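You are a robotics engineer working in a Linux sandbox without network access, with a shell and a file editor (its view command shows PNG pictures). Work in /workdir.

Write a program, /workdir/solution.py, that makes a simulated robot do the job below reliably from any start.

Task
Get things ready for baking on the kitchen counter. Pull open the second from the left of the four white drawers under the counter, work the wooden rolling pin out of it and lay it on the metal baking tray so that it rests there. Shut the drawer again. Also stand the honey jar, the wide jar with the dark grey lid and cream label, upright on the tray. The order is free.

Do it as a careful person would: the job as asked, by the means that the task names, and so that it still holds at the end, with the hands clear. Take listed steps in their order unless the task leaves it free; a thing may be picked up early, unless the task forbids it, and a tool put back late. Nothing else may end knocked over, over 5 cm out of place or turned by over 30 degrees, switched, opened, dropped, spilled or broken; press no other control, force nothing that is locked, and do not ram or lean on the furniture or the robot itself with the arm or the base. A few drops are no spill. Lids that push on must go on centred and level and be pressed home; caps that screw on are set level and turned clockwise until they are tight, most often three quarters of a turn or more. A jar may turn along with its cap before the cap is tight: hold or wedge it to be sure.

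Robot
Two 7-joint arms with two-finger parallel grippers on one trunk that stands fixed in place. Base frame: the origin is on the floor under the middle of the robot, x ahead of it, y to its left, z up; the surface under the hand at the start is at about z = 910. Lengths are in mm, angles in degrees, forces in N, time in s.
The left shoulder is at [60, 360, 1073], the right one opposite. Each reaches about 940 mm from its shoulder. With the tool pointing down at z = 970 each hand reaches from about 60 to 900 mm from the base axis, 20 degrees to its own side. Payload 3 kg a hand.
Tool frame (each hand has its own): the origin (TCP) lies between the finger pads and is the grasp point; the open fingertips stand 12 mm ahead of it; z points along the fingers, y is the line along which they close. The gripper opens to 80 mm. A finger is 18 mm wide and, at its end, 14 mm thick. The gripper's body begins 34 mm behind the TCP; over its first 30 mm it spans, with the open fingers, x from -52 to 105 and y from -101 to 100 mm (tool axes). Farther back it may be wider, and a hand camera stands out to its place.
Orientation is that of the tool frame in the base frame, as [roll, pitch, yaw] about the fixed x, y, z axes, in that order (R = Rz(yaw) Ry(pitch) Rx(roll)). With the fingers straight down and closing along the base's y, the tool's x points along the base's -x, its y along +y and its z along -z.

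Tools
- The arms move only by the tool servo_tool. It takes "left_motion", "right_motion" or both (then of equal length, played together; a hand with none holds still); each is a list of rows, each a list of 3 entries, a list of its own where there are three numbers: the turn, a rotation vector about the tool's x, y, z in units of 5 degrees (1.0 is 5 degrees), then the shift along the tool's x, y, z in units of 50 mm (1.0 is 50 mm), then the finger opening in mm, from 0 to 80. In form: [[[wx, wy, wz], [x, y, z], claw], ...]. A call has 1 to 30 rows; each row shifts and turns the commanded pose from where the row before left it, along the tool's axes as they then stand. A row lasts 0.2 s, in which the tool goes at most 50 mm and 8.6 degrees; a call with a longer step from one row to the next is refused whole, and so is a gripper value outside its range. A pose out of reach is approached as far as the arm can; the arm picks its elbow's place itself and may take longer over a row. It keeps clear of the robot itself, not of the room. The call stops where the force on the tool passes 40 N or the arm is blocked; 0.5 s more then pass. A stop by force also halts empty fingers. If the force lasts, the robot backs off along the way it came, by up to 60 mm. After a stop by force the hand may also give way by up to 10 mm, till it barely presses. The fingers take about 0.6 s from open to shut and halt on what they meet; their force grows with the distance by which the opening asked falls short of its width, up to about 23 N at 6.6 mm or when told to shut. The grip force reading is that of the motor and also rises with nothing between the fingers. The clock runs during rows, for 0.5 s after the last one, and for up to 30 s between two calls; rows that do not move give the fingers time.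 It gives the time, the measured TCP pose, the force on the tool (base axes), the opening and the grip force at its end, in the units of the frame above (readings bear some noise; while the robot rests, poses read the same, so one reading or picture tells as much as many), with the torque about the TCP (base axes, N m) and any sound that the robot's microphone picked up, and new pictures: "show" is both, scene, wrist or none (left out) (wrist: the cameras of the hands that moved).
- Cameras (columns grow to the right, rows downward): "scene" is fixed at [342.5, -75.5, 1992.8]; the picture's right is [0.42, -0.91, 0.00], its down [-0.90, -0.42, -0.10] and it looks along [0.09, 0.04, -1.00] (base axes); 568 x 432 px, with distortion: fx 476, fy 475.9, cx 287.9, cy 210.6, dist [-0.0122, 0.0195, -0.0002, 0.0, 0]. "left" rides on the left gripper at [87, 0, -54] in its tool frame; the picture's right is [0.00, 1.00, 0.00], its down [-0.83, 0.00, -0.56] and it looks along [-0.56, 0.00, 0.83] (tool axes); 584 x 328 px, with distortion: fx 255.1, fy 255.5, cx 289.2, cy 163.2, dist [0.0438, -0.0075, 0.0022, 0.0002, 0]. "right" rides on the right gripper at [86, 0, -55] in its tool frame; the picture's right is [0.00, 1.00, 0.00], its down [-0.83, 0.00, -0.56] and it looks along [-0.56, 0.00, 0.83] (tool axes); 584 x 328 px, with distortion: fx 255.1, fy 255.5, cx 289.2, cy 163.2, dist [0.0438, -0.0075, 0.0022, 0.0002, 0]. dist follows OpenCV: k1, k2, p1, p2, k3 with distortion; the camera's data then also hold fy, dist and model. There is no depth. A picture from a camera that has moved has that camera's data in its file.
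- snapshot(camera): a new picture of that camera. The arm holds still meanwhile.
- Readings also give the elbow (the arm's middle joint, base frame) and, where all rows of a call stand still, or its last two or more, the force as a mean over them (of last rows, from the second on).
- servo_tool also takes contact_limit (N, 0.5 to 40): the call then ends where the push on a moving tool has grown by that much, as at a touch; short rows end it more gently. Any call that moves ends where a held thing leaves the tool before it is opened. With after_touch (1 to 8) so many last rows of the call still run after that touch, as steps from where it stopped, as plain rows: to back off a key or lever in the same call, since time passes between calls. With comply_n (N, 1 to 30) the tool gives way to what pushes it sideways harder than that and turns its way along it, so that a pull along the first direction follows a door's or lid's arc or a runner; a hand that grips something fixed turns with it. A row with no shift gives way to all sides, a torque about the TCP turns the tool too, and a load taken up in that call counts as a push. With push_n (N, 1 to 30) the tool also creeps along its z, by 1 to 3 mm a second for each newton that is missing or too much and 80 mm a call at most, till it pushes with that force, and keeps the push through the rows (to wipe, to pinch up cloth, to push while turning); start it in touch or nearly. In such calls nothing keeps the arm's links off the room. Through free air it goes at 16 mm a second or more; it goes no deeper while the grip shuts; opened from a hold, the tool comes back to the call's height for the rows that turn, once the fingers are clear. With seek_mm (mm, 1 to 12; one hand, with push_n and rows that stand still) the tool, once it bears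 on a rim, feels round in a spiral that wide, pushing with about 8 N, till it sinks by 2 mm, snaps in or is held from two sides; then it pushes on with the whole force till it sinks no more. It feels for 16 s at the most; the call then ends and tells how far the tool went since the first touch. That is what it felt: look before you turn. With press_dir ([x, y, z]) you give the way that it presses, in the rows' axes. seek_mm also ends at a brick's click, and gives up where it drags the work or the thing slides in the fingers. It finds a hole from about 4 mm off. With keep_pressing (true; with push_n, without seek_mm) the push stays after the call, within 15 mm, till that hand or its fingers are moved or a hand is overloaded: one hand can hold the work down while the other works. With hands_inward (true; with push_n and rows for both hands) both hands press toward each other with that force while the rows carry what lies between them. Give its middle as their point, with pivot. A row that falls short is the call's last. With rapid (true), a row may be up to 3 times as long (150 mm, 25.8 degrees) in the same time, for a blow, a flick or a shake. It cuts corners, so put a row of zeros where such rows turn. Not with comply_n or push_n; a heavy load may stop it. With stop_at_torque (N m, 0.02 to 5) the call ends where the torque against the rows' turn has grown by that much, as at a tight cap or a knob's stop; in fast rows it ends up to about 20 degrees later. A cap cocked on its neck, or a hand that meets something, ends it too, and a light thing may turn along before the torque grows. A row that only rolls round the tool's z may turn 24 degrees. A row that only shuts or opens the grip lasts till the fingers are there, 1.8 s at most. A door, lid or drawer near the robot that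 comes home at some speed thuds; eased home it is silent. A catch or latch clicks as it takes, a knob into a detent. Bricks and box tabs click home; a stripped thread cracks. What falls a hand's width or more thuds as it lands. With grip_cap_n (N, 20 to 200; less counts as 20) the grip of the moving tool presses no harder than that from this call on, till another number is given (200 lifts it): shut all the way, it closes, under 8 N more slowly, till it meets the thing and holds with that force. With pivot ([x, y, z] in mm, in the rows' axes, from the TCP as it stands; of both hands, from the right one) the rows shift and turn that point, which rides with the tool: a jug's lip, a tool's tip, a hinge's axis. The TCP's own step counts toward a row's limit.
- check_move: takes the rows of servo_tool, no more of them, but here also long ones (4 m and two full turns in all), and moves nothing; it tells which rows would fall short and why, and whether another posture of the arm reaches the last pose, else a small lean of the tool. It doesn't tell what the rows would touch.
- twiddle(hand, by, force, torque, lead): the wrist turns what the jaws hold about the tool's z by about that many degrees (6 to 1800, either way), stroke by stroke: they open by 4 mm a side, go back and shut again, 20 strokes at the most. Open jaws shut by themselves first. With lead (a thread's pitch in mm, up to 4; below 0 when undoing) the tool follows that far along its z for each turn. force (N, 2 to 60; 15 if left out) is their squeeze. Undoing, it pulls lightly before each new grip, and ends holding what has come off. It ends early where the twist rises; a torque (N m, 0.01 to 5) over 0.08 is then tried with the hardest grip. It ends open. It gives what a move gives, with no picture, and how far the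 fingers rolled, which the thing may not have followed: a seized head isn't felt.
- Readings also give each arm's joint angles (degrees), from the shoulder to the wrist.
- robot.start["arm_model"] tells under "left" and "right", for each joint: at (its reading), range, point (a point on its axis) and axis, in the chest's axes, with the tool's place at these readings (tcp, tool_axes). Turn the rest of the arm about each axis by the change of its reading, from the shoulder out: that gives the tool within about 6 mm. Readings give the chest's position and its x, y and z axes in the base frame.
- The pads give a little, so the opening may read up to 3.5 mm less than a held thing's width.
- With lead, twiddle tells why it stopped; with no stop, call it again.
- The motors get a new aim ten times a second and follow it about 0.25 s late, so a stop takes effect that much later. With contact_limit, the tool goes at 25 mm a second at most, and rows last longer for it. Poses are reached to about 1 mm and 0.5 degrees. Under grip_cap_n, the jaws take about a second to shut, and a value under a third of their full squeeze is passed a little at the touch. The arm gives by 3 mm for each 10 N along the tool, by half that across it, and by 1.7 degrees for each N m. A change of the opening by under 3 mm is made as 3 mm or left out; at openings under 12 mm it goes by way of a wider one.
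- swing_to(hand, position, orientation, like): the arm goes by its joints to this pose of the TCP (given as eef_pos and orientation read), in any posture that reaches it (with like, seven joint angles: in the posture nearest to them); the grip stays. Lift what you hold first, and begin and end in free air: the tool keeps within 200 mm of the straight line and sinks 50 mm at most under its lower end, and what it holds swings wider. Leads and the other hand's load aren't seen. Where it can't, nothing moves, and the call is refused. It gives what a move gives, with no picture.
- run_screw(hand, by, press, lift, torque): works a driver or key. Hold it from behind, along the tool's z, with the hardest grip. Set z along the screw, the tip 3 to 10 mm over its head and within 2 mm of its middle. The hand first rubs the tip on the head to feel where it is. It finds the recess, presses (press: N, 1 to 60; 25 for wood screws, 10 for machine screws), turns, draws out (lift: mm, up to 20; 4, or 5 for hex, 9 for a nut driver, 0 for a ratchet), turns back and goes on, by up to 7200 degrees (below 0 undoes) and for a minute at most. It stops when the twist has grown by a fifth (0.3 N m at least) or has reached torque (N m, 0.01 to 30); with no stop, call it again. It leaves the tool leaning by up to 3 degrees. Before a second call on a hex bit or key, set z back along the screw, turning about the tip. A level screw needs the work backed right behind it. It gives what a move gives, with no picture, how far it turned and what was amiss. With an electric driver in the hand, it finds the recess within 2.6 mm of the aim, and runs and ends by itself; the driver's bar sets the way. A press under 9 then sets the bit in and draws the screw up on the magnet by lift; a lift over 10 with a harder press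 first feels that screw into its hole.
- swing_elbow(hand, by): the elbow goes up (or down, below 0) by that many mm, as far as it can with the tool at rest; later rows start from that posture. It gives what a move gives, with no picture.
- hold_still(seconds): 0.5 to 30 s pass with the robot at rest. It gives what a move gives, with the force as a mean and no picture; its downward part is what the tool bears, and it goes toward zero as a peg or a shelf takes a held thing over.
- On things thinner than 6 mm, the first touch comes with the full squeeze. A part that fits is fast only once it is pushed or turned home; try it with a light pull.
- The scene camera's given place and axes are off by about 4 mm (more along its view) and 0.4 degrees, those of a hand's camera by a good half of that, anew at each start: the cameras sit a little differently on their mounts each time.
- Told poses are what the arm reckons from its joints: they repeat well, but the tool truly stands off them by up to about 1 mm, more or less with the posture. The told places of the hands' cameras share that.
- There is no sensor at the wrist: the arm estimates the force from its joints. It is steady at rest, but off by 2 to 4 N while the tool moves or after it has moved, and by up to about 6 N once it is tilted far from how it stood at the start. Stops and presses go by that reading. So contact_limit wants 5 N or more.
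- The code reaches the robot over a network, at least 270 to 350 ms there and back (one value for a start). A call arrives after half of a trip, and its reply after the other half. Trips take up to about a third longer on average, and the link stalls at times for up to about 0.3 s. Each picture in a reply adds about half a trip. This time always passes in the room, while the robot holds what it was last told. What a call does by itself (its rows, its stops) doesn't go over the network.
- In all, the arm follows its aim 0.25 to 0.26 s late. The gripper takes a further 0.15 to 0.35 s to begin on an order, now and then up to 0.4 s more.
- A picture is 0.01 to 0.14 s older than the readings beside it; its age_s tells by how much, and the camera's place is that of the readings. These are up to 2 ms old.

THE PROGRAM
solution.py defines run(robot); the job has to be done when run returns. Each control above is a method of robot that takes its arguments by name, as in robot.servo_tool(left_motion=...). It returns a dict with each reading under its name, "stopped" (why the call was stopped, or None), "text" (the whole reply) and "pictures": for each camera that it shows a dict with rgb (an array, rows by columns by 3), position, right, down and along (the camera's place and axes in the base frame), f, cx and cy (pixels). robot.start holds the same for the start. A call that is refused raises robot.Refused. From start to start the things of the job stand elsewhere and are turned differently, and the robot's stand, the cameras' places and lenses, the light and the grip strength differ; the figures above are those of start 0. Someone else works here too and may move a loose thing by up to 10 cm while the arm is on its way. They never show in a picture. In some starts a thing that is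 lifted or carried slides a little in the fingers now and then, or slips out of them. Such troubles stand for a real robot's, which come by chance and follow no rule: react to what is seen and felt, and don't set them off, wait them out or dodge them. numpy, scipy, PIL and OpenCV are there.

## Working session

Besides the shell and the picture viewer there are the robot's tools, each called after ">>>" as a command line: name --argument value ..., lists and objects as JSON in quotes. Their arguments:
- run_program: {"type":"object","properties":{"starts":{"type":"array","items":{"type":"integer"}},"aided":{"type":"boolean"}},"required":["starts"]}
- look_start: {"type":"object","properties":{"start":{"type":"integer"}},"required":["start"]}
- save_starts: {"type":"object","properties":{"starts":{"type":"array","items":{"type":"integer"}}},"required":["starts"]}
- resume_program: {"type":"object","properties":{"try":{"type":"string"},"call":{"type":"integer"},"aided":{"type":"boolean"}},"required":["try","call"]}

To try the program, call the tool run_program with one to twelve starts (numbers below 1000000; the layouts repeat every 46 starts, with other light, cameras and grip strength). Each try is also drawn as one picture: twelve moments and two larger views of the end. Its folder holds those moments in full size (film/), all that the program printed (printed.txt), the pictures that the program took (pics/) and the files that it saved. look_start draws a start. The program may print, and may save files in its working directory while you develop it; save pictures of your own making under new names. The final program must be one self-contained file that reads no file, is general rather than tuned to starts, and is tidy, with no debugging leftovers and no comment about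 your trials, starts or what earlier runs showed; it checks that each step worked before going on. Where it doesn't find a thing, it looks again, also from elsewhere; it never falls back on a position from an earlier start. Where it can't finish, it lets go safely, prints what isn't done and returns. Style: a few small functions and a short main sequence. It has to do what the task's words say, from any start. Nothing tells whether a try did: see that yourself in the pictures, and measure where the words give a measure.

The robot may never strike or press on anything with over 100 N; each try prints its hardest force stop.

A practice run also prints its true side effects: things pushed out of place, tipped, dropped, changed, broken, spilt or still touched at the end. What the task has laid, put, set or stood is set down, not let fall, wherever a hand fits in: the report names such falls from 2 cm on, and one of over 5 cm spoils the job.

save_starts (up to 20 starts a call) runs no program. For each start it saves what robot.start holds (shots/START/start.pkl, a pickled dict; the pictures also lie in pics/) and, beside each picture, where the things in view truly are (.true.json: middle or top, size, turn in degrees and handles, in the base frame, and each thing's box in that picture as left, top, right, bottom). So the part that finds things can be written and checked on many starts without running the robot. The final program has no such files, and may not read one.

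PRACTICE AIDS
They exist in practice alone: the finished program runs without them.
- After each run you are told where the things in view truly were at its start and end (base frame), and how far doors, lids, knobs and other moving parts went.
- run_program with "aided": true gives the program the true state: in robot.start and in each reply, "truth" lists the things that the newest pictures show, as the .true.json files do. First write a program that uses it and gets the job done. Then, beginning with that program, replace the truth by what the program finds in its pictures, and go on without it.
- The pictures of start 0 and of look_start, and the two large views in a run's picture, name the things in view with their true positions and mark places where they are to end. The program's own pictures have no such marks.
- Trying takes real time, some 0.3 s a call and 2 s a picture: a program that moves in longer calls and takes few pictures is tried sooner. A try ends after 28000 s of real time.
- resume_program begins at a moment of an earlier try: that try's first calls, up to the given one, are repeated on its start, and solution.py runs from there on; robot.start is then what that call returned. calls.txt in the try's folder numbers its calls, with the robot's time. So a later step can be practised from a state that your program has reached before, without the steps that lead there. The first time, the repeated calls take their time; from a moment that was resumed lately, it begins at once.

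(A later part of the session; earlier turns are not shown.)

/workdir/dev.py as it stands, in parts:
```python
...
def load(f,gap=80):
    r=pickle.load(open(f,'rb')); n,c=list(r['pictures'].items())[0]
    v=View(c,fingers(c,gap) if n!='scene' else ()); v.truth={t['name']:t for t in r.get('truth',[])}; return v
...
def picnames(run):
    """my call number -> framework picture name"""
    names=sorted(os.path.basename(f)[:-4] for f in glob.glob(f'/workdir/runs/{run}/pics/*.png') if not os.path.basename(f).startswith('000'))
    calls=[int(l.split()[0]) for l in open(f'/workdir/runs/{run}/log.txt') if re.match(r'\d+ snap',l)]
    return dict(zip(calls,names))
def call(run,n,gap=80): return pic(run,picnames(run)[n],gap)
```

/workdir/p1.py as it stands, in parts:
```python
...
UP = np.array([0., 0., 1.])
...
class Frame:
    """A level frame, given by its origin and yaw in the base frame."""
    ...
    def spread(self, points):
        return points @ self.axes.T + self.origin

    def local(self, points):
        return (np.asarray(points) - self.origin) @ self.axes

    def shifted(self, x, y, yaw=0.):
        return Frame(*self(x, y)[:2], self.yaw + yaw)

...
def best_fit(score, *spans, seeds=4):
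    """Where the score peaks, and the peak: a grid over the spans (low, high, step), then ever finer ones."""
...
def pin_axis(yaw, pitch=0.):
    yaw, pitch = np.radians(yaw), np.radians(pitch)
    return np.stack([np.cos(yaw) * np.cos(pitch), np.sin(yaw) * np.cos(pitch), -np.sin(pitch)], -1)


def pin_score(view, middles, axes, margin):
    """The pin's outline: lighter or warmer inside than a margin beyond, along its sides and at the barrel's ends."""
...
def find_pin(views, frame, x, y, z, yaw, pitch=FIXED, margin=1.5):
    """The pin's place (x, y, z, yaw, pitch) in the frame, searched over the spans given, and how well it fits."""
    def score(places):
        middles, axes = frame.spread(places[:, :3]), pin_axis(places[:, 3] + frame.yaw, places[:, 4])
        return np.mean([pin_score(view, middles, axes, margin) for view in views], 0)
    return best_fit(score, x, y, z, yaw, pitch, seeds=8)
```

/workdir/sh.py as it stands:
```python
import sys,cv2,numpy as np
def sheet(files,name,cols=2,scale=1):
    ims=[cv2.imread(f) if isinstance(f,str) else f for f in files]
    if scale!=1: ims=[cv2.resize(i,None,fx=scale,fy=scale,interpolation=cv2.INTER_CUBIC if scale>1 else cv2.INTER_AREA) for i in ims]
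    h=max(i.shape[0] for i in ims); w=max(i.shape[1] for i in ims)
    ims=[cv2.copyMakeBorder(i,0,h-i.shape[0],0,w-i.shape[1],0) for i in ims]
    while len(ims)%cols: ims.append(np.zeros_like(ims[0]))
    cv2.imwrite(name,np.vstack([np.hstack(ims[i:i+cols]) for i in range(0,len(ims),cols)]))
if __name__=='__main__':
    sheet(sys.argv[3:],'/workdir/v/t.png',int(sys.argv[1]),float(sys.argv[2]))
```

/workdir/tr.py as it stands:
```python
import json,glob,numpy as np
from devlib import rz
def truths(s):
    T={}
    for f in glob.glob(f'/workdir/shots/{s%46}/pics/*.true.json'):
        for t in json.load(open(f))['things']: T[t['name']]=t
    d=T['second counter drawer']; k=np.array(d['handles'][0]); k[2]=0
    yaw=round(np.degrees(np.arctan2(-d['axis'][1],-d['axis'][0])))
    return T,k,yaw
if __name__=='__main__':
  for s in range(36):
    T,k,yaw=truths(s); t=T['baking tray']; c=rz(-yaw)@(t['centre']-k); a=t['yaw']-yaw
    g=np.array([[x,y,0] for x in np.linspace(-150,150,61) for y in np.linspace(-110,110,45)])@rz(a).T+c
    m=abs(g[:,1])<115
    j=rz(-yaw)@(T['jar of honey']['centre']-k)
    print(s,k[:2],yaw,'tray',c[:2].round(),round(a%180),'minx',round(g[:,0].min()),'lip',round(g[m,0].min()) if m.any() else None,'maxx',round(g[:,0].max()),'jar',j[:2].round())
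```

```bash
cd /workdir; for s in 9 14; do echo "=== $s"; n=$(grep -n "^drop" runs/022_start$s/log.txt | head -1 | cut -d: -f1); c=$(sed -n "$((n+1)),\$p" runs/022_start$s/log.txt | grep -o "^[0-9]*" | head -1); python lg.py 022_start$s $c 900 | grep -v "swing\|aim\|withdraw\|# jar\|# tray\|# cooker\|check\|snap . survey$\|snap . pick_up_pin$\|fallen_pin$" | cut -c1-150 | head -60; done
```

```text
=== 9
63 R lay_pin 146 [270 112 844] [-180 -4 180] F [0 -1 -4] gap 45
64 R lay_pin 147 [262 112 845] [-180 -4 180] F [1 1 -5] gap 45
65 R lay_pin 153 [383 106 993] [180 8 -99] F [0 0 -4] gap 45
66 R lay_pin 156 [515 -96 992] [180 8 -98] F [0 0 -3] gap 45
67 R [g lay_pin] 158 [516 -96 992] [180 8 -98] F [0 1 -1] gap 70
68 hold_ R lay_pin 161 [515 -96 992] [180 8 -98] F [0 1 -1] gap 70
lay_pin: injected
74 snap R survey (drawer [348 112 731] 322) (pin [516 -88 946] -8 [920 972]) (tray [571 -122 922] 82 0) (jar [608 -223 966] 81 0)
  # fallen 370.2 -203.64 940.0 81.78 0.0 0.56 | 224.08 -86.88 785.3 -48.33 60.0 0.59
  # pin plan R 0.0
  # grip 0.0 45.0 1483.18 1483.18
96 R pick_up_pin 231 [362 -21 1068] [144 -54 122] F [-2 -1 3] gap 62
98 R pick_up_pin 235 [364 -21 863] [143 -54 122] F [0 0 0] gap 62
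  # near 235.36 -81.6 785.24 -50.61 73.86 0.23
lay_pin: the pin is not where it was
  # fallen 370.34 -201.82 940.0 81.78 0.0 0.56 | 223.92 -85.56 788.6 -48.42 60.0 0.6
  # pin plan R 0.0
  # grip 0.0 45.0 1692.49 1692.49
127 R pick_up_pin 309 [363 -20 1068] [143 -54 122] F [-2 -1 1] gap 62
129 R pick_up_pin 312 [364 -18 867] [143 -54 123] F [1 -1 1] gap 62
  # near 244.86 -69.78 799.16 -62.64 64.5 0.26
lay_pin: the pin is not where it was
  # fallen 370.34 -201.82 940.0 81.78 0.0 0.56 | 224.08 -86.88 785.3 -48.33 60.0 0.59
  # pin plan R 0.0
  # grip 0.0 45.0 1573.83 1573.83
158 R pick_up_pin 384 [364 -21 1066] [144 -54 122] F [1 -2 1] gap 62
160 R pick_up_pin 387 [364 -20 864] [142 -54 123] F [-1 -1 1] gap 62
  # near 237.58 -81.6 786.02 -51.36 73.86 0.25
lay_pin: the pin is not where it was
  # fallen 370.34 -201.68 940.0 81.78 0.0 0.56 | 98.0 63.12 916.4 -101.25 -61.8 0.59
  # pin plan R 0.0
  # grip 180.0 45.0 168.75 78.75
200 R pick_up_pin 466 [286 198 1067] [144 -56 -111] F [2 -1 -2] gap 62
202 R pick_up_pin 469 [285 199 994] [144 -56 -112] F [0 0 -2] gap 62
  # near 115.28 58.56 933.68 -87.39 -68.91 0.33
lay_pin: the pin is not where it was
  # fallen 370.34 -201.68 940.0 81.78 0.0 0.56 | 239.92 -91.44 770.0 -46.17 60.0 0.58
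  # pin plan R 0.0
  # grip 0.0 45.0 3800.41 3800.41
230 R pick_up_pin 538 [379 -26 1068] [144 -54 124] F [-2 -2 2] gap 62
232 R pick_up_pin 541 [380 -25 896] [143 -54 125] F [-1 0 1] gap 62 stopped in row 9 (R hand): the force on the tool passed its limit at 47 N (the rea
lay_pin: the R arm was stopped short
=== 14
287 R lay_pin 353 [453 162 826] [180 -2 -180] F [-1 1 -3] gap 45
288 R lay_pin 354 [402 161 834] [-180 -3 -180] F [0 2 -3] gap 45
289 R [g lay_pin] 356 [402 160 834] [-180 -3 -180] F [-2 0 0] gap 70
290 hold_ R lay_pin 358 [402 160 834] [-180 -3 -180] F [-2 0 0] gap 70
lay_pin: injected
296 snap L survey (drawer [420 162 731] 351) (pin [402 159 777] 80 [681 873]) (tray [703 16 922] -127 0) (jar [993 -97 962] 146 0)
  # fallen 761.5 -238.5 940.0 89.22 0.0 0.45 | 146.0 -36.0 683.6 -4.5 33.75 0.43
  # pin plan R 0.0
lay_pin: the pin is out of reach
  # fallen 759.82 -240.18 940.0 85.56 0.0 0.44 | 91.92 -4.56 882.5 0.09 39.45 0.46
  # pin plan R 0.0
  # grip 0.0 0.0 0.09 0.09
341 R pick_up_pin 464 [338 157 1088] [-180 -32 -180] F [-2 -1 1] gap 62
343 R pick_up_pin 466 [340 157 981] [180 -32 -180] F [-1 0 2] gap 62
  # near 102.42 -18.06 910.94 2.7 47.7 0.35
lay_pin: the pin is not where it was
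  # fallen 730.0 -331.32 940.0 50.28 0.0 0.43 | 114.0 79.56 886.4 -2.25 7.65 0.48
  # pin plan R 0.0
  # grip 0.0 0.0 2.25 2.25
365 R pick_up_pin 526 [338 192 1108] [180 0 177] F [-1 -1 1] gap 62
366 R pick_up_pin 527 [338 240 1099] [-180 0 178] F [-1 0 0] gap 62
368 R pick_up_pin 530 [337 241 996] [180 0 178] F [-1 0 2] gap 62
  # near 113.22 75.84 878.18 -4.14 -1.71 0.46
370 R pick_up_pin 539 [330 237 884] [-180 10 176] F [0 1 2] gap 62
371 R pick_up_pin 540 [330 237 880] [-180 10 176] F [-1 0 2] gap 62
372 R [g pick_up_pin] 542 [330 237 880] [-180 10 176] F [-1 0 2] gap 0
lay_pin: the pin is not in the hand
  # fallen 761.5 -236.82 940.0 88.5 0.0 0.44 | 198.16 -64.44 889.7 -51.84 54.3 0.62
  # pin plan R 0.0
  # grip 0.0 0.0 51.84 51.84
393 R pick_up_pin 602 [442 64 1080] [180 -46 128] F [1 1 1] gap 62
395 R pick_up_pin 604 [440 65 979] [180 -46 128] F [0 1 1] gap 62
  # near 180.16 -60.72 892.76 -40.59 49.44 0.27
lay_pin: the pin is not where it was
  # fallen 759.68 -240.32 940.0 86.94 0.0 0.42 | 158.0 -39.0 665.0 -6.75 41.25 0.42
  # pin plan R 0.0
416 R see_pin_in_drawer 662 [388 161 1000] [-180 -10 -180] F [-2 0 1] gap 66
417 snap R see_pin_in_drawer
418 R see_pin_in_drawer 664 [387 161 891] [180 0 -180] F [-1 1 1] gap 66
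419 snap R see_pin_in_drawer
  # pin 215.0 -84.72 724.0 -5.61 0.0 0.28
lay_pin: the pin was not found in the drawer
```

```bash
cd /workdir; cat t18.py; python lg.py 022_start14 296 310 | grep snap | cut -c1-60;  python lg.py 022_start25 90 102 | grep snap| cut -c1-60; python lg.py 022_start9 72 90 | grep snap| cut -c1-60
```

```text
import sys, time, ast
from dev import *
from sh import sheet
from multiprocessing import Pool
def state(run, n):
    for l in open(f'runs/{run}/state.txt'):
        k, d, claws = ast.literal_eval(l)
        if k == n: return d
def truth_pin(run):
    l=[l for l in open(f'runs/{run}/log.txt') if 'rolling pin' in l][-1].split("('rolling pin'")[1]
    return np.array(ast.literal_eval(l[2:l.index(']')+1]))
def wide_score(view, middles, axes, margin):
    across = np.cross(view.eye - middles, axes)
    across /= np.linalg.norm(across, axis=1, keepdims=True)
    facing = np.cross(axes, across)
    def step(inside, outside):
        a, b = [view.at(middles[:, None] + places @ np.stack([axes, across, facing], 1)) for places in (inside, outside)]
        return np.tanh((a - b)[..., BRIGHT] / .3 + np.maximum((a - b)[..., WARM], 0) / .3)
    stations = np.r_[np.arange(-102, 103, 12), np.arange(120, 175, 10), -np.arange(120, 175, 10)]
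    radii = np.where(abs(stations) < BARREL_HALF, BARREL_RADIUS, HANDLE_RADIUS)
    left, right = [step(np.c_[stations, side * radii * .6, radii * .8], np.c_[stations, side * (radii + margin), 0 * radii]) for side in (1, -1)]
    shoulders = lattice([-1, 1], [-17, -14, 14, 17], [1])
    ends = step(shoulders * [BARREL_HALF - 5, 1, 16], shoulders * [BARREL_HALF + 4, 1, 16])
    return seen_mean(left + right + np.minimum(left, right), 20) / 3 + seen_mean(ends, 4) / 5
def one(s):
    cv2.setNumThreads(1)
    run=f'021_start{s}'; ks=sorted(picnames(run))[-3:]
    st=state(run,ks[0]); D=Frame(*st['cabinet']).shifted(-st['opening'],0)
    views=[call(run,k,70) for k in ks]
    T=D.local(truth_pin(run))
    t=time.time()
    # around the truth
    near,v0=find_pin(views,D,(T[0],T[0]+1,4),(T[1],T[1]+1,4),(-90,87,3),(T[2],T[2]+1,4),(-36,36,4))
    t=time.time()
    def score(poses, margin, vs):
        middles, axes = D.spread(poses[:, :3]), pin_axis(poses[:, 3] + D.yaw, poses[:, 4])
        return np.mean([wide_score(view, middles, axes, margin) for view in vs], 0)
    pin,v=best_fit(lambda p: score(p,float(sys.argv[1]),views[:2]),(70,310,16),(-96,96,12),(725,845,30),(-90,81,9),(-30,30,15),seeds=10)
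    print(s,'true',T,'near',near,round(v0,2),'| found',pin,round(v,2),round(time.time()-t),flush=True)
    ax=pin_axis(pin[3]+D.yaw,pin[4]); return draw(views[0],[D(*pin[:3])+a*ax for a in np.arange(-180,181,20)])
if __name__=='__main__':
    with Pool(4) as p: ims=p.map(one,[4,6,14,16,19,20,21,22,27,28,31])
    sheet(ims,'v/t.png',3,.42)
296 snap L survey (drawer [420 162 731] 351) (pin [402 159 7
298 snap L survey
300 snap L survey
303 snap R find_fallen_pin
305 snap R find_fallen_pin
92 snap L survey (drawer [348 162 731] 323) (pin [503 50 933
94 snap L survey
96 snap L survey
99 snap R find_fallen_pin
101 snap R find_fallen_pin
74 snap R survey (drawer [348 112 731] 322) (pin [516 -88 94
76 snap R survey
78 snap R survey
81 snap L survey
83 snap L survey
85 snap L survey
88 snap R find_fallen_pin
90 snap R find_fallen_pin
```

```bash
cd /workdir; python - <<'EOF'
from dev import *
from sh import sheet
fs=[]
for run,cs in (('022_start14',(296,298,303,305)),('022_start25',(92,94,99,101)),('022_start9',(74,76,88,90))):
    N=picnames(run); fs+=[f'/workdir/runs/{run}/pics/{N[c]}.png' for c in cs]
sheet(fs,'/workdir/v/t.png',4,.8)
EOF
```

```text
(no output)
```

View /workdir/v/t.png

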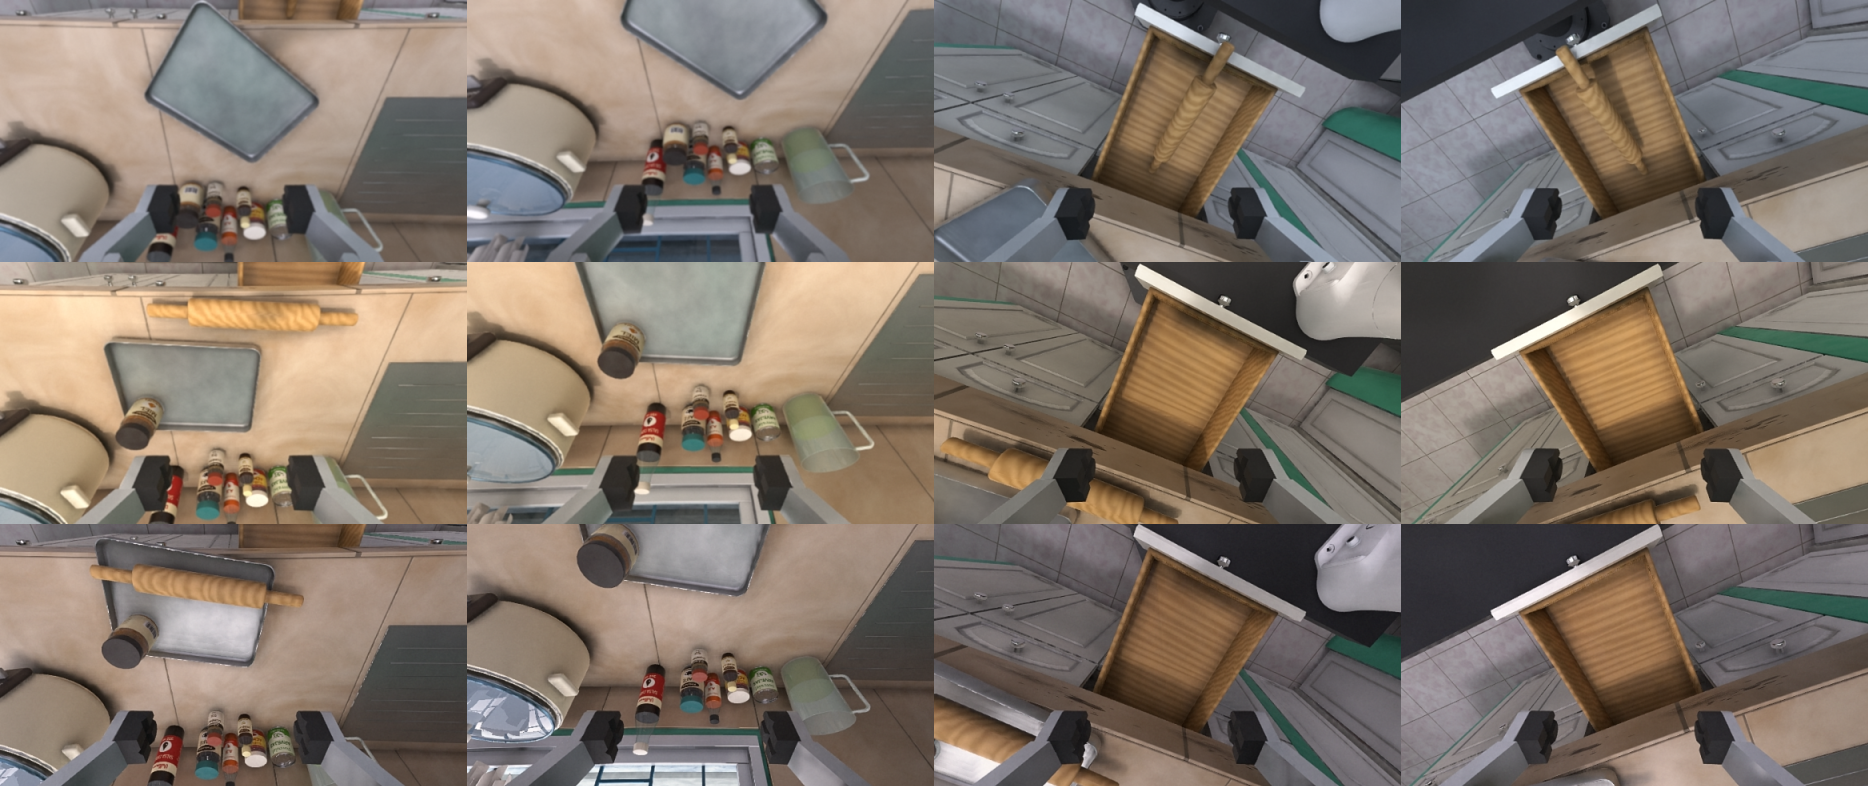

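```bash
cd /workdir; cat > t24.py <<'EOF'
import re,ast,glob,pickle
from dev import *
def state(run, n):
    for l in open(f'runs/{run}/state.txt'):
        k, d, claws = ast.literal_eval(l)
        if k == n: return d
cases=[]
for r in sorted(glob.glob('runs/02[2-9]_start*')+glob.glob('runs/0[3-9]?_start*')):
    run=r[5:]; sv=[]; dv=[]; pin=None; last=None
    try: L=open(r+'/log.txt').readlines(); picnames(run)
    except Exception: continue
    for l in L:
        m=re.match(r'(\d+) snap (\w+) (\w+)',l)
        if m:
            j=re.search(r"\('rolling pin', (\[.*?\]), (\S+), (\[.*?\])",l)
            if j: pin=(ast.literal_eval(j[1]),float(j[2]),ast.literal_eval(j[3]))
            if m[3]=='survey': sv.append(int(m[1]))
            elif m[3]=='find_fallen_pin': dv.append(int(m[1]))
            else: sv=[];dv=[]
        if '# fallen' in l:
            if pin!=last or 1: cases.append((run,sv,dv,pin,state(run,dv[0])))
            last=pin; sv=[];dv=[]
pickle.dump(cases,open('v/fallen.pkl','wb'))
for c in cases:
    st=c[4]; D=Frame(*st['cabinet']).shifted(-st['opening'],0)
    print(c[0],c[1],c[2],D.local(c[3][0]),round((c[3][1]+90-D.yaw+90)%180-90),c[3][2])
EOF
python t24.py
```

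```text
022_start0 [85, 87, 89] [92, 94] [ 378.4 -102.6  949. ] -44 [902.0, 997.0]
022_start1 [87, 89, 91] [94, 96] [ 408.2 -132.1  948. ] 77 [898.0, 997.0]
022_start1 [117, 119, 121] [124, 126] [384.7 -83.7 950. ] -74 [900.0, 1001.0]
022_start1 [142, 144, 146] [149, 151] [384.7 -83.7 950. ] -74 [900.0, 1001.0]
022_start1 [167, 169, 171] [174, 176] [384.7 -83.7 950. ] -74 [900.0, 1001.0]
022_start1 [192, 194, 196] [199, 201] [384.7 -83.7 950. ] -74 [900.0, 1001.0]
022_start14 [296, 298, 300] [303, 305] [184.8  -2.1 777. ] -10 [681.0, 873.0]
022_start14 [326, 328, 330] [333, 335] [184.8  -2.1 777. ] -10 [681.0, 873.0]
022_start14 [350, 352, 354] [357, 359] [184.8  -2.1 777. ] -10 [681.0, 873.0]
022_start14 [378, 380, 382] [385, 387] [184.8  -2.1 777. ] -10 [681.0, 873.0]
022_start14 [402, 404, 406] [409, 411] [184.8  -2.1 777. ] -10 [681.0, 873.0]
022_start18 [113, 115, 117] [120, 122] [180.5  -0.7 778. ] -11 [681.0, 874.0]
022_start18 [137, 139, 141] [144, 146] [180.5  -0.7 778. ] -11 [681.0, 874.0]
022_start18 [163, 165, 167] [170, 172] [180.5  -0.7 778. ] -11 [681.0, 874.0]
022_start24 [83, 85, 87] [90, 92] [175.3  -2.2 779. ] -20 [680.0, 878.0]
022_start24 [109, 111, 113] [116, 118] [175.3  -2.2 779. ] -20 [680.0, 878.0]
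022_start24 [135, 137, 139] [142, 144] [175.3  -2.2 779. ] -20 [680.0, 878.0]
022_start25 [92, 94, 96] [99, 101] [ 359.9 -110.9  933. ] 87 [906.0, 960.0]
022_start25 [122, 124, 126] [129, 131] [ 359.9 -110.9  933. ] 87 [906.0, 960.0]
022_start25 [152, 154, 156] [159, 161] [ 359.9 -110.9  933. ] 87 [906.0, 960.0]
022_start25 [182, 184, 186] [189, 191] [ 359.9 -110.9  933. ] 87 [906.0, 960.0]
022_start25 [213, 215, 217] [220, 222] [ 359.9 -110.9  933. ] 87 [906.0, 960.0]
022_start30 [73, 75, 77] [80, 82] [183.5   2.2 778. ] -5 [685.0, 870.0]
022_start32 [82, 84, 86] [89, 91] [ 488.2 -162.7  946. ] 3 [915.0, 977.0]
022_start33 [88, 90, 92] [95, 97] [264.6 -70.4 724. ] 10 [697.0, 752.0]
022_start34 [92, 94, 96] [99, 101] [423.6 -18.9 957. ] -15 [894.0, 1020.0]
022_start35 [83, 85, 87] [90, 92] [493.2 -86.9 946. ] 53 [920.0, 972.0]
022_start9 [74, 76, 78, 81, 83, 85] [88, 90] [ 370.8 -200.   946. ] 82 [920.0, 972.0]
022_start9 [105, 107, 109, 112, 114, 116] [119, 121] [ 370.8 -200.   946. ] 82 [920.0, 972.0]
022_start9 [136, 138, 140, 143, 145, 147] [150, 152] [ 370.8 -200.   946. ] 82 [920.0, 972.0]
022_start9 [167, 169, 171, 174, 176, 178] [181, 183] [ 370.8 -200.   946. ] 82 [920.0, 972.0]
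022_start9 [208, 210, 212, 215, 217, 219] [222, 224] [ 370.8 -200.   946. ] 82 [920.0, 972.0]
```

```bash
cd /workdir; cat > t25.py <<'EOF'
import pickle,sys,time
from dev import *
import dev
from multiprocessing import Pool
if len(sys.argv)>1: exec(open(sys.argv[1]).read(),vars(dev))
def one(c):
    cv2.setNumThreads(1)
    run,sv,dv,pin,st=c; D=Frame(*st['cabinet']).shifted(-st['opening'],0); o=st['opening']
    T=D.local(pin[0]); S=[call(run,k) for k in sv[::3]]; V=[call(run,k,70) for k in dv]
    t=time.time()
    def fine(views,p,z):
        return dev.find_pin(views,D,*[(c-2*s,c+2*s,max(s,1)) for c,s in zip(p,(6,6,z,3,3))])
    p1,v1=dev.find_pin(S,D,(o-20,o+400,14),(-480,300,14),(940,940,1),(-90,84,6),margin=6)
    q1,w1=fine(S,p1,0)
    p2,v2=dev.find_pin(V,D,(70, 326, 16), (-96, 96, 12), (725, 875, 30), (-90, 81, 9), (-45, 45, 15), margin=6)
    q2,w2=fine(V,p2,6)
    s=f'{run} {dv[0]} T {T} | counter {np.linalg.norm(p1[:3]-T):.0f} {v1:.2f} {w1:.2f} | drawer {np.linalg.norm(p2[:3]-T):.0f} {v2:.2f} -> {np.linalg.norm(q2[:3]-T):.0f} {w2:.2f} {q2}'
    if T[2]<900:
        for m in (6,3,1.5):
            p,v=dev.find_pin(V,D,(T[0]-4,T[0]+4,4),(T[1]-4,T[1]+4,4),(T[2]-4,T[2]+4,4),(-30,30,5),(0,30,5),margin=m)
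            s+=f' m{m}:{v:.2f}/{np.linalg.norm(p[:3]-T):.0f}'
    return s+f' {time.time()-t:.0f}s'
if __name__=='__main__':
    cases=pickle.load(open('v/fallen.pkl','rb')); seen={}
    cases=[c for c in cases if seen.setdefault((c[0],str(c[3])),[]).append(1) or len(seen[c[0],str(c[3])])<=(2 if c[3][0][2]<900 else 1)]
    with Pool(2) as P:
        for s in P.imap(one,cases): print(s,flush=True)
EOF
OMP_NUM_THREADS=1 python t25.py
```

```text
022_start0 92 T [ 378.4 -102.6  949. ] | counter 11 1.06 1.05 | drawer 109 0.62 -> 106 0.60 [300.1 -65.3 888.4 -38.3  44.3] 12s
022_start1 94 T [ 408.2 -132.1  948. ] | counter 9 1.12 1.10 | drawer 452 0.47 -> 445 0.40 [ 87.5  63.1 710.  -91.2  41.7] 11s
022_start1 124 T [384.7 -83.7 950. ] | counter 10 1.05 1.02 | drawer 417 0.47 -> 411 0.40 [ 87.5  63.8 707.7 -90.8  41.3] 11s
022_start14 303 T [184.8  -2.1 777. ] | counter 344 0.53 0.49 | drawer 143 0.47 -> 144 0.38 [ 73.9  -6.1 868.1   0.4  50.2] m6:0.61/3 m3:0.62/4 m1.5:0.61/4 16s
022_start14 333 T [184.8  -2.1 777. ] | counter 344 0.54 0.49 | drawer 141 0.46 -> 138 0.39 [ 84.4  -3.8 871.2   3.8  41. ] m6:0.60/4 m3:0.61/4 m1.5:0.60/5 16s
022_start18 120 T [180.5  -0.7 778. ] | counter 563 0.60 0.49 | drawer 133 0.48 -> 125 0.41 [133.3  81.  859.4  -1.5  -2.6] m6:0.63/5 m3:0.63/6 m1.5:0.62/6 15s
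022_start18 144 T [180.5  -0.7 778. ] | counter 563 0.59 0.49 | drawer 6 0.62 -> 6 0.62 [176.5   2.2 775.4  -0.4  22.1] m6:0.62/6 m3:0.63/6 m1.5:0.61/6 16s
022_start24 90 T [175.3  -2.2 779. ] | counter 254 0.63 0.61 | drawer 3 0.55 -> 2 0.56 [175.5  -0.7 779.9   1.2  22.5] m6:0.55/4 m3:0.56/2 m1.5:0.56/3 15s
022_start24 116 T [175.3  -2.2 779. ] | counter 254 0.63 0.59 | drawer 3 0.55 -> 2 0.56 [176.2  -0.7 780.6   0.8  22.5] m6:0.56/3 m3:0.56/3 m1.5:0.56/2 14s
022_start25 99 T [ 359.9 -110.9  933. ] | counter 8 1.05 1.06 | drawer 327 0.51 -> 345 0.52 [ 75.8  75.7 873.9 -93.  -61.8] 10s
022_start30 80 T [183.5   2.2 778. ] | counter 568 0.66 0.55 | drawer 4 0.61 -> 4 0.63 [181.3  -1.4 778.9  -1.5  21.8] m6:0.62/4 m3:0.64/4 m1.5:0.63/4 16s
022_start32 89 T [ 488.2 -162.7  946. ] | counter 6 1.14 1.10 | drawer 222 0.53 -> 229 0.57 [ 322.7 -115.4  795.2  -40.4   49.5] 11s
022_start33 95 T [264.6 -70.4 724. ] | counter 515 0.47 0.40 | drawer 5 0.98 -> 6 0.93 [263.9 -70.5 729.7   9.7   0.9] m6:0.98/8 m3:0.96/7 m1.5:0.92/7 15s
022_start34 99 T [423.6 -18.9 957. ] | counter 19 1.02 1.00 | drawer 240 0.60 -> 246 0.65 [178.6 -23.3 934.3 -45.3  58.1] 11s
022_start35 90 T [493.2 -86.9 946. ] | counter 7 1.15 1.11 | drawer 223 0.54 -> 224 0.56 [ 315.4 -105.7  810.3  -39.7   49.1] 11s
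022_start9 88 T [ 370.8 -200.   946. ] | counter 7 1.10 1.07 | drawer 245 0.59 -> 242 0.59 [236.8 -89.9 777.8 -47.2  58.9] 12s
```

```bash
cd /workdir; cat > t26.py <<'EOF'
import pickle,sys,time,ast
from dev import *
import dev
from multiprocessing import Pool
def state(run, n):
    for l in open(f'runs/{run}/state.txt'):
        k, d, claws = ast.literal_eval(l)
        if k == n: return d
def truth_pin(run):
    l=[l for l in open(f'runs/{run}/log.txt') if 'rolling pin' in l][-1].split("('rolling pin'")[1]
    return np.array(ast.literal_eval(l[2:l.index(']')+1]))
def lift(p): return np.maximum(180*abs(np.sin(np.radians(p)))-13,0)
def find2(views, frame, *spans, margin=6):
    def score(places):
        middles, axes = frame.spread(places[:, :3]+lift(places[:,4:])*UP), pin_axis(places[:, 3] + frame.yaw, places[:, 4])
        return np.mean([pin_score(view, middles, axes, margin) for view in views], 0)
    p,v=best_fit(score,*spans,seeds=8); p[2]+=lift(p[4]); return p,v
def one(c):
    cv2.setNumThreads(1)
    run,sv,dv,pin,st=c; D=Frame(*st['cabinet']).shifted(-st['opening'],0); o=st['opening']
    T=D.local(pin[0]); V=[call(run,k,70) for k in dv]
    s=f'{run} {dv[0]} T {T}'
    for f in (lambda: dev.find_pin(V,D,(70, 326, 16), (-96, 96, 12), (724, 844, 20), (-90, 81, 9), (-32, 32, 8), margin=6),
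              lambda: find2(V,D,(70, 326, 16), (-96, 96, 12), (724, 844, 40), (-90, 81, 9), (-32, 32, 8))):
        t=time.time(); p,v=f(); s+=f' | {np.linalg.norm(p[:3]-T):.0f} {v:.2f} p{p[4]:.0f} {time.time()-t:.0f}s'
    return s
if __name__=='__main__':
    cases=pickle.load(open('v/fallen.pkl','rb')); seen={}
    cases=[c for c in cases if c[3][0][2]<900 and (seen.setdefault((c[0],str(c[3])),[]).append(1) or len(seen[c[0],str(c[3])])<=2)]
    for s in [4,6,14,16,19,20,21,22,27,28,31]:
        run=f'021_start{s}'; ks=sorted(picnames(run))[-3:]
        cases.append((run,[],ks[:2],[truth_pin(run)],state(run,ks[0])))
    with Pool(2) as P:
        for s in P.imap(one,cases): print(s,flush=True)
EOF
OMP_NUM_THREADS=1 python t26.py
```

```text
022_start14 303 T [184.8  -2.1 777. ] | 3 0.60 p21 12s | 3 0.60 p21 7s
022_start14 333 T [184.8  -2.1 777. ] | 3 0.59 p22 12s | 3 0.59 p21 7s
022_start18 120 T [180.5  -0.7 778. ] | 6 0.62 p22 10s | 6 0.62 p22 7s
022_start18 144 T [180.5  -0.7 778. ] | 8 0.61 p22 10s | 6 0.61 p22 7s
022_start24 90 T [175.3  -2.2 779. ] | 3 0.55 p22 10s | 5 0.54 p22 7s
022_start24 116 T [175.3  -2.2 779. ] | 3 0.55 p23 11s | 3 0.55 p23 7s
022_start30 80 T [183.5   2.2 778. ] | 4 0.61 p23 11s | 4 0.62 p22 7s
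022_start33 95 T [264.6 -70.4 724. ] | 8 0.98 p2 11s | 5 0.98 p1 8s
021_start4 89 T [167.7  -0.6 781. ] | 3 0.63 p23 11s | 5 0.62 p23 7s
021_start6 97 T [241.1  36.7 724. ] | 5 0.85 p-1 12s | 5 0.85 p-1 8s
021_start14 99 T [262.8 -24.3 773. ] | 6 0.87 p-19 11s | 6 0.87 p-19 8s
021_start16 90 T [170.6   1.1 780. ] | 7 0.58 p23 11s | 7 0.58 p23 8s
021_start19 91 T [114.2 -27.6 776. ] | 5 0.88 p22 12s | 5 0.88 p22 8s
021_start20 81 T [ 86.4  -4.1 804. ] | 3 0.96 p-3 12s | 3 0.96 p-3 8s
021_start21 79 T [178.2   1.6 779. ] | 7 0.64 p21 12s | 7 0.63 p21 8s
021_start22 105 T [167.8  -1.6 781. ] | 5 0.58 p22 12s | 4 0.57 p22 8s
021_start27 87 T [160.5  -1.3 782. ] | 4 0.58 p24 11s | 5 0.57 p25 8s
021_start28 109 T [199.3  43.2 757. ] | 5 0.77 p14 12s | 5 0.77 p14 8s
021_start31 90 T [255.3 -85.  724. ] | 4 0.95 p2 11s | 3 0.95 p1 8s
```

```bash
cd /workdir; for s in 18 24; do echo "=== $s"; n=$(grep -n "^drop" runs/022_start$s/log.txt | head -1 | cut -d: -f1); c=$(sed -n "$((n+1)),\$p" runs/022_start$s/log.txt | grep -o "^[0-9]*" | head -1); python lg.py 022_start$s $c 900 | grep -v "swing\|aim\|withdraw\|# jar\|# tray\|# cooker\|check\|snap . survey$\|snap . pick_up_pin$\|fallen_pin$\|slide_by" | cut -c1-150 | head -42; done
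```

```text
=== 18
104 R lay_pin 211 [400 216 827] [180 -2 -180] F [-2 -1 -3] gap 45
105 R lay_pin 213 [344 215 834] [-180 -2 180] F [-1 0 -2] gap 45
106 R [g lay_pin] 214 [344 216 834] [-180 -3 180] F [-1 -1 2] gap 70
107 hold_ R lay_pin 217 [344 216 834] [-180 -3 180] F [-1 -1 2] gap 70
lay_pin: injected
113 snap L survey (drawer [365 212 731] 356) (pin [345 215 778] 79 [681 874]) (tray [738 6 922] -91 0) (jar [793 -89 966] 127 0)
  # fallen 714.18 -67.0 940.0 -97.5 0.0 0.48 | 210.16 -67.44 874.7 -49.59 54.3 0.63
  # pin plan R 0.0
  # grip 0.0 0.0 49.62 49.62
128 R pick_up_pin 272 [401 119 1079] [180 -46 131] F [-1 2 -3] gap 62
130 R pick_up_pin 274 [402 117 963] [180 -46 131] F [1 2 -3] gap 62
  # near 216.1 -44.22 891.98 -54.06 46.05 0.23
lay_pin: the pin is not where it was
  # fallen 714.18 -65.32 940.0 81.78 0.0 0.47 | 178.0 3.0 773.9 0.0 22.5 0.62
  # pin plan R 0.0
  # grip 0.0 0.0 0.0 0.0
152 R pick_up_pin 333 [363 195 1100] [-180 -14 179] F [-2 -2 0] gap 62
153 R pick_up_pin 334 [364 219 1096] [-180 -15 180] F [-2 -2 0] gap 62
155 R pick_up_pin 337 [362 220 880] [-180 -15 180] F [-1 0 1] gap 62
  # near 177.28 2.22 767.12 -0.36 19.86 0.52
157 R pick_up_pin 347 [343 218 769] [180 -12 180] F [-2 -2 1] gap 62 stopped in row 29 (R hand): the force on the tool passed its limit at 40 N (the r
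lay_pin: the R arm was stopped short
  # fallen 714.32 -65.32 940.0 -98.28 0.0 0.47 | 176.08 3.0 777.5 0.0 22.5 0.62
  # pin plan R 0.0
  # grip 0.0 0.0 0.0 0.0
178 R pick_up_pin 404 [356 194 1099] [-180 -14 180] F [0 1 2] gap 62
179 R pick_up_pin 405 [357 218 1094] [-180 -15 -180] F [-2 0 1] gap 62
181 R pick_up_pin 408 [360 219 883] [180 -14 180] F [-2 1 1] gap 62
  # near 176.08 2.22 769.94 -0.36 20.97 0.52
183 R pick_up_pin 418 [342 219 771] [180 -13 180] F [-2 0 0] gap 62
184 R [g pick_up_pin] 420 [342 218 771] [180 -13 180] F [-2 1 1] gap 45
185 R pick_up_pin 423 [331 219 809] [180 -13 180] F [-3 -1 -4] gap 45
186 R pick_up_pin 427 [441 215 1031] [-180 8 180] F [-3 0 -1] gap 45
187 R lay_pin 434 [622 72 992] [-180 8 -92] F [-1 2 -4] gap 45
188 R lay_pin 436 [697 11 991] [-180 8 -92] F [-2 0 -5] gap 45
189 snap L tray_has_moved (pin [697 12 998] 177 [964 1033])
190 R set_down 443 [695 10 939] [-180 8 -91] F [-1 0 -2] gap 45 stopped in row 29 (R hand): touch
191 R [g lay_pin] 445 [695 10 939] [-180 8 -91] F [-1 0 0] gap 58
192 R lay_pin 447 [695 10 980] [-180 8 -91] F [-2 0 2] gap 58
195 snap L lay_pin (pin [695 11 946] 179 [915 977])
196 snap R lay_pin
  # pin on tray 8.8 47.28 942.0 0.75 0.0 0.93
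=== 24
74 R lay_pin 162 [396 161 826] [-180 -3 -180] F [-1 -1 -4] gap 45
75 R lay_pin 163 [336 159 834] [-180 -2 -180] F [0 -2 -4] gap 45
76 R [g lay_pin] 165 [336 160 835] [-180 -2 -180] F [0 -1 0] gap 70
77 hold_ R lay_pin 168 [336 160 834] [-180 -2 -180] F [-1 -1 0] gap 70
lay_pin: injected
83 snap L survey (drawer [361 162 731] 360) (pin [334 158 779] 70 [680 878]) (tray [660 73 922] -101 0) (jar [695 -28 966] -49 0)
  # fallen 772.0 -70.5 940.0 -63.0 0.0 0.41 | 174.0 -1.44 781.4 1.17 22.5 0.55
  # pin plan R 0.0
  # grip 0.0 0.0 1.17 1.17
98 R pick_up_pin 225 [353 160 1096] [-180 -14 -178] F [0 -2 1] gap 62
100 R pick_up_pin 228 [352 160 888] [-180 -14 -178] F [0 -1 1] gap 62
  # near 177.78 0.78 764.9 0.42 18.36 0.47
102 R pick_up_pin 237 [339 161 773] [180 -11 -179] F [-1 -1 1] gap 62
103 R pick_up_pin 238 [338 162 770] [180 -11 -179] F [-1 -1 1] gap 62 stopped in row 2 (R hand): touch
lay_pin: the R arm was stopped short
  # fallen 773.68 -68.82 940.0 -63.72 0.0 0.41 | 174.0 -1.44 781.4 1.17 22.5 0.55
  # pin plan R 0.0
  # grip 0.0 0.0 1.17 1.17
124 R pick_up_pin 294 [350 159 1096] [-180 -15 -178] F [-1 -1 1] gap 62
126 R pick_up_pin 297 [352 160 887] [180 -14 -178] F [-1 -2 1] gap 62
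  # near 177.78 0.06 763.4 0.42 18.0 0.47
128 R pick_up_pin 307 [340 160 773] [180 -10 -179] F [-1 -1 1] gap 62
129 R pick_up_pin 308 [340 160 771] [180 -10 -179] F [-1 -1 2] gap 62 stopped in row 2 (R hand): touch
lay_pin: the R arm was stopped short
  # fallen 766.82 -70.5 940.0 -62.22 0.0 0.43 | 174.0 -1.44 781.4 1.17 22.5 0.55
  # pin plan R 0.0
  # grip 0.0 0.0 1.17 1.17
150 R pick_up_pin 366 [352 160 1098] [180 -14 -178] F [-1 -2 0] gap 62
152 R pick_up_pin 369 [351 160 887] [180 -14 -179] F [0 -1 1] gap 62
  # near 178.5 0.0 764.96 0.81 18.78 0.45
154 R pick_up_pin 379 [341 160 773] [-180 -11 -179] F [-1 -1 1] gap 62
155 R pick_up_pin 380 [339 160 769] [-180 -12 -179] F [0 -1 5] gap 62
156 R [g pick_up_pin] 382 [339 160 769] [-180 -12 -178] F [-1 -2 6] gap 46
157 R pick_up_pin 385 [322 159 806] [-180 -10 -178] F [0 -1 -3] gap 46
158 R pick_up_pin 389 [437 162 1032] [-180 8 -180] F [-1 0 -4] gap 46
159 R lay_pin 395 [616 88 990] [180 8 -101] F [0 -2 -3] gap 46
160 snap L tray_has_moved (drawer [360 162 731] 361) (pin [614 79 997] 167 [955 1039])
161 R set_down 403 [617 90 939] [-180 9 -100] F [-1 -2 -1] gap 45 stopped in row 28 (R hand): touch
162 R [g lay_pin] 404 [616 89 939] [-180 8 -100] F [0 0 0] gap 58
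163 R lay_pin 406 [616 89 978] [-180 8 -100] F [-1 -1 0] gap 58
166 snap L lay_pin (pin [615 81 946] 170 [913 978])
167 snap R lay_pin
```

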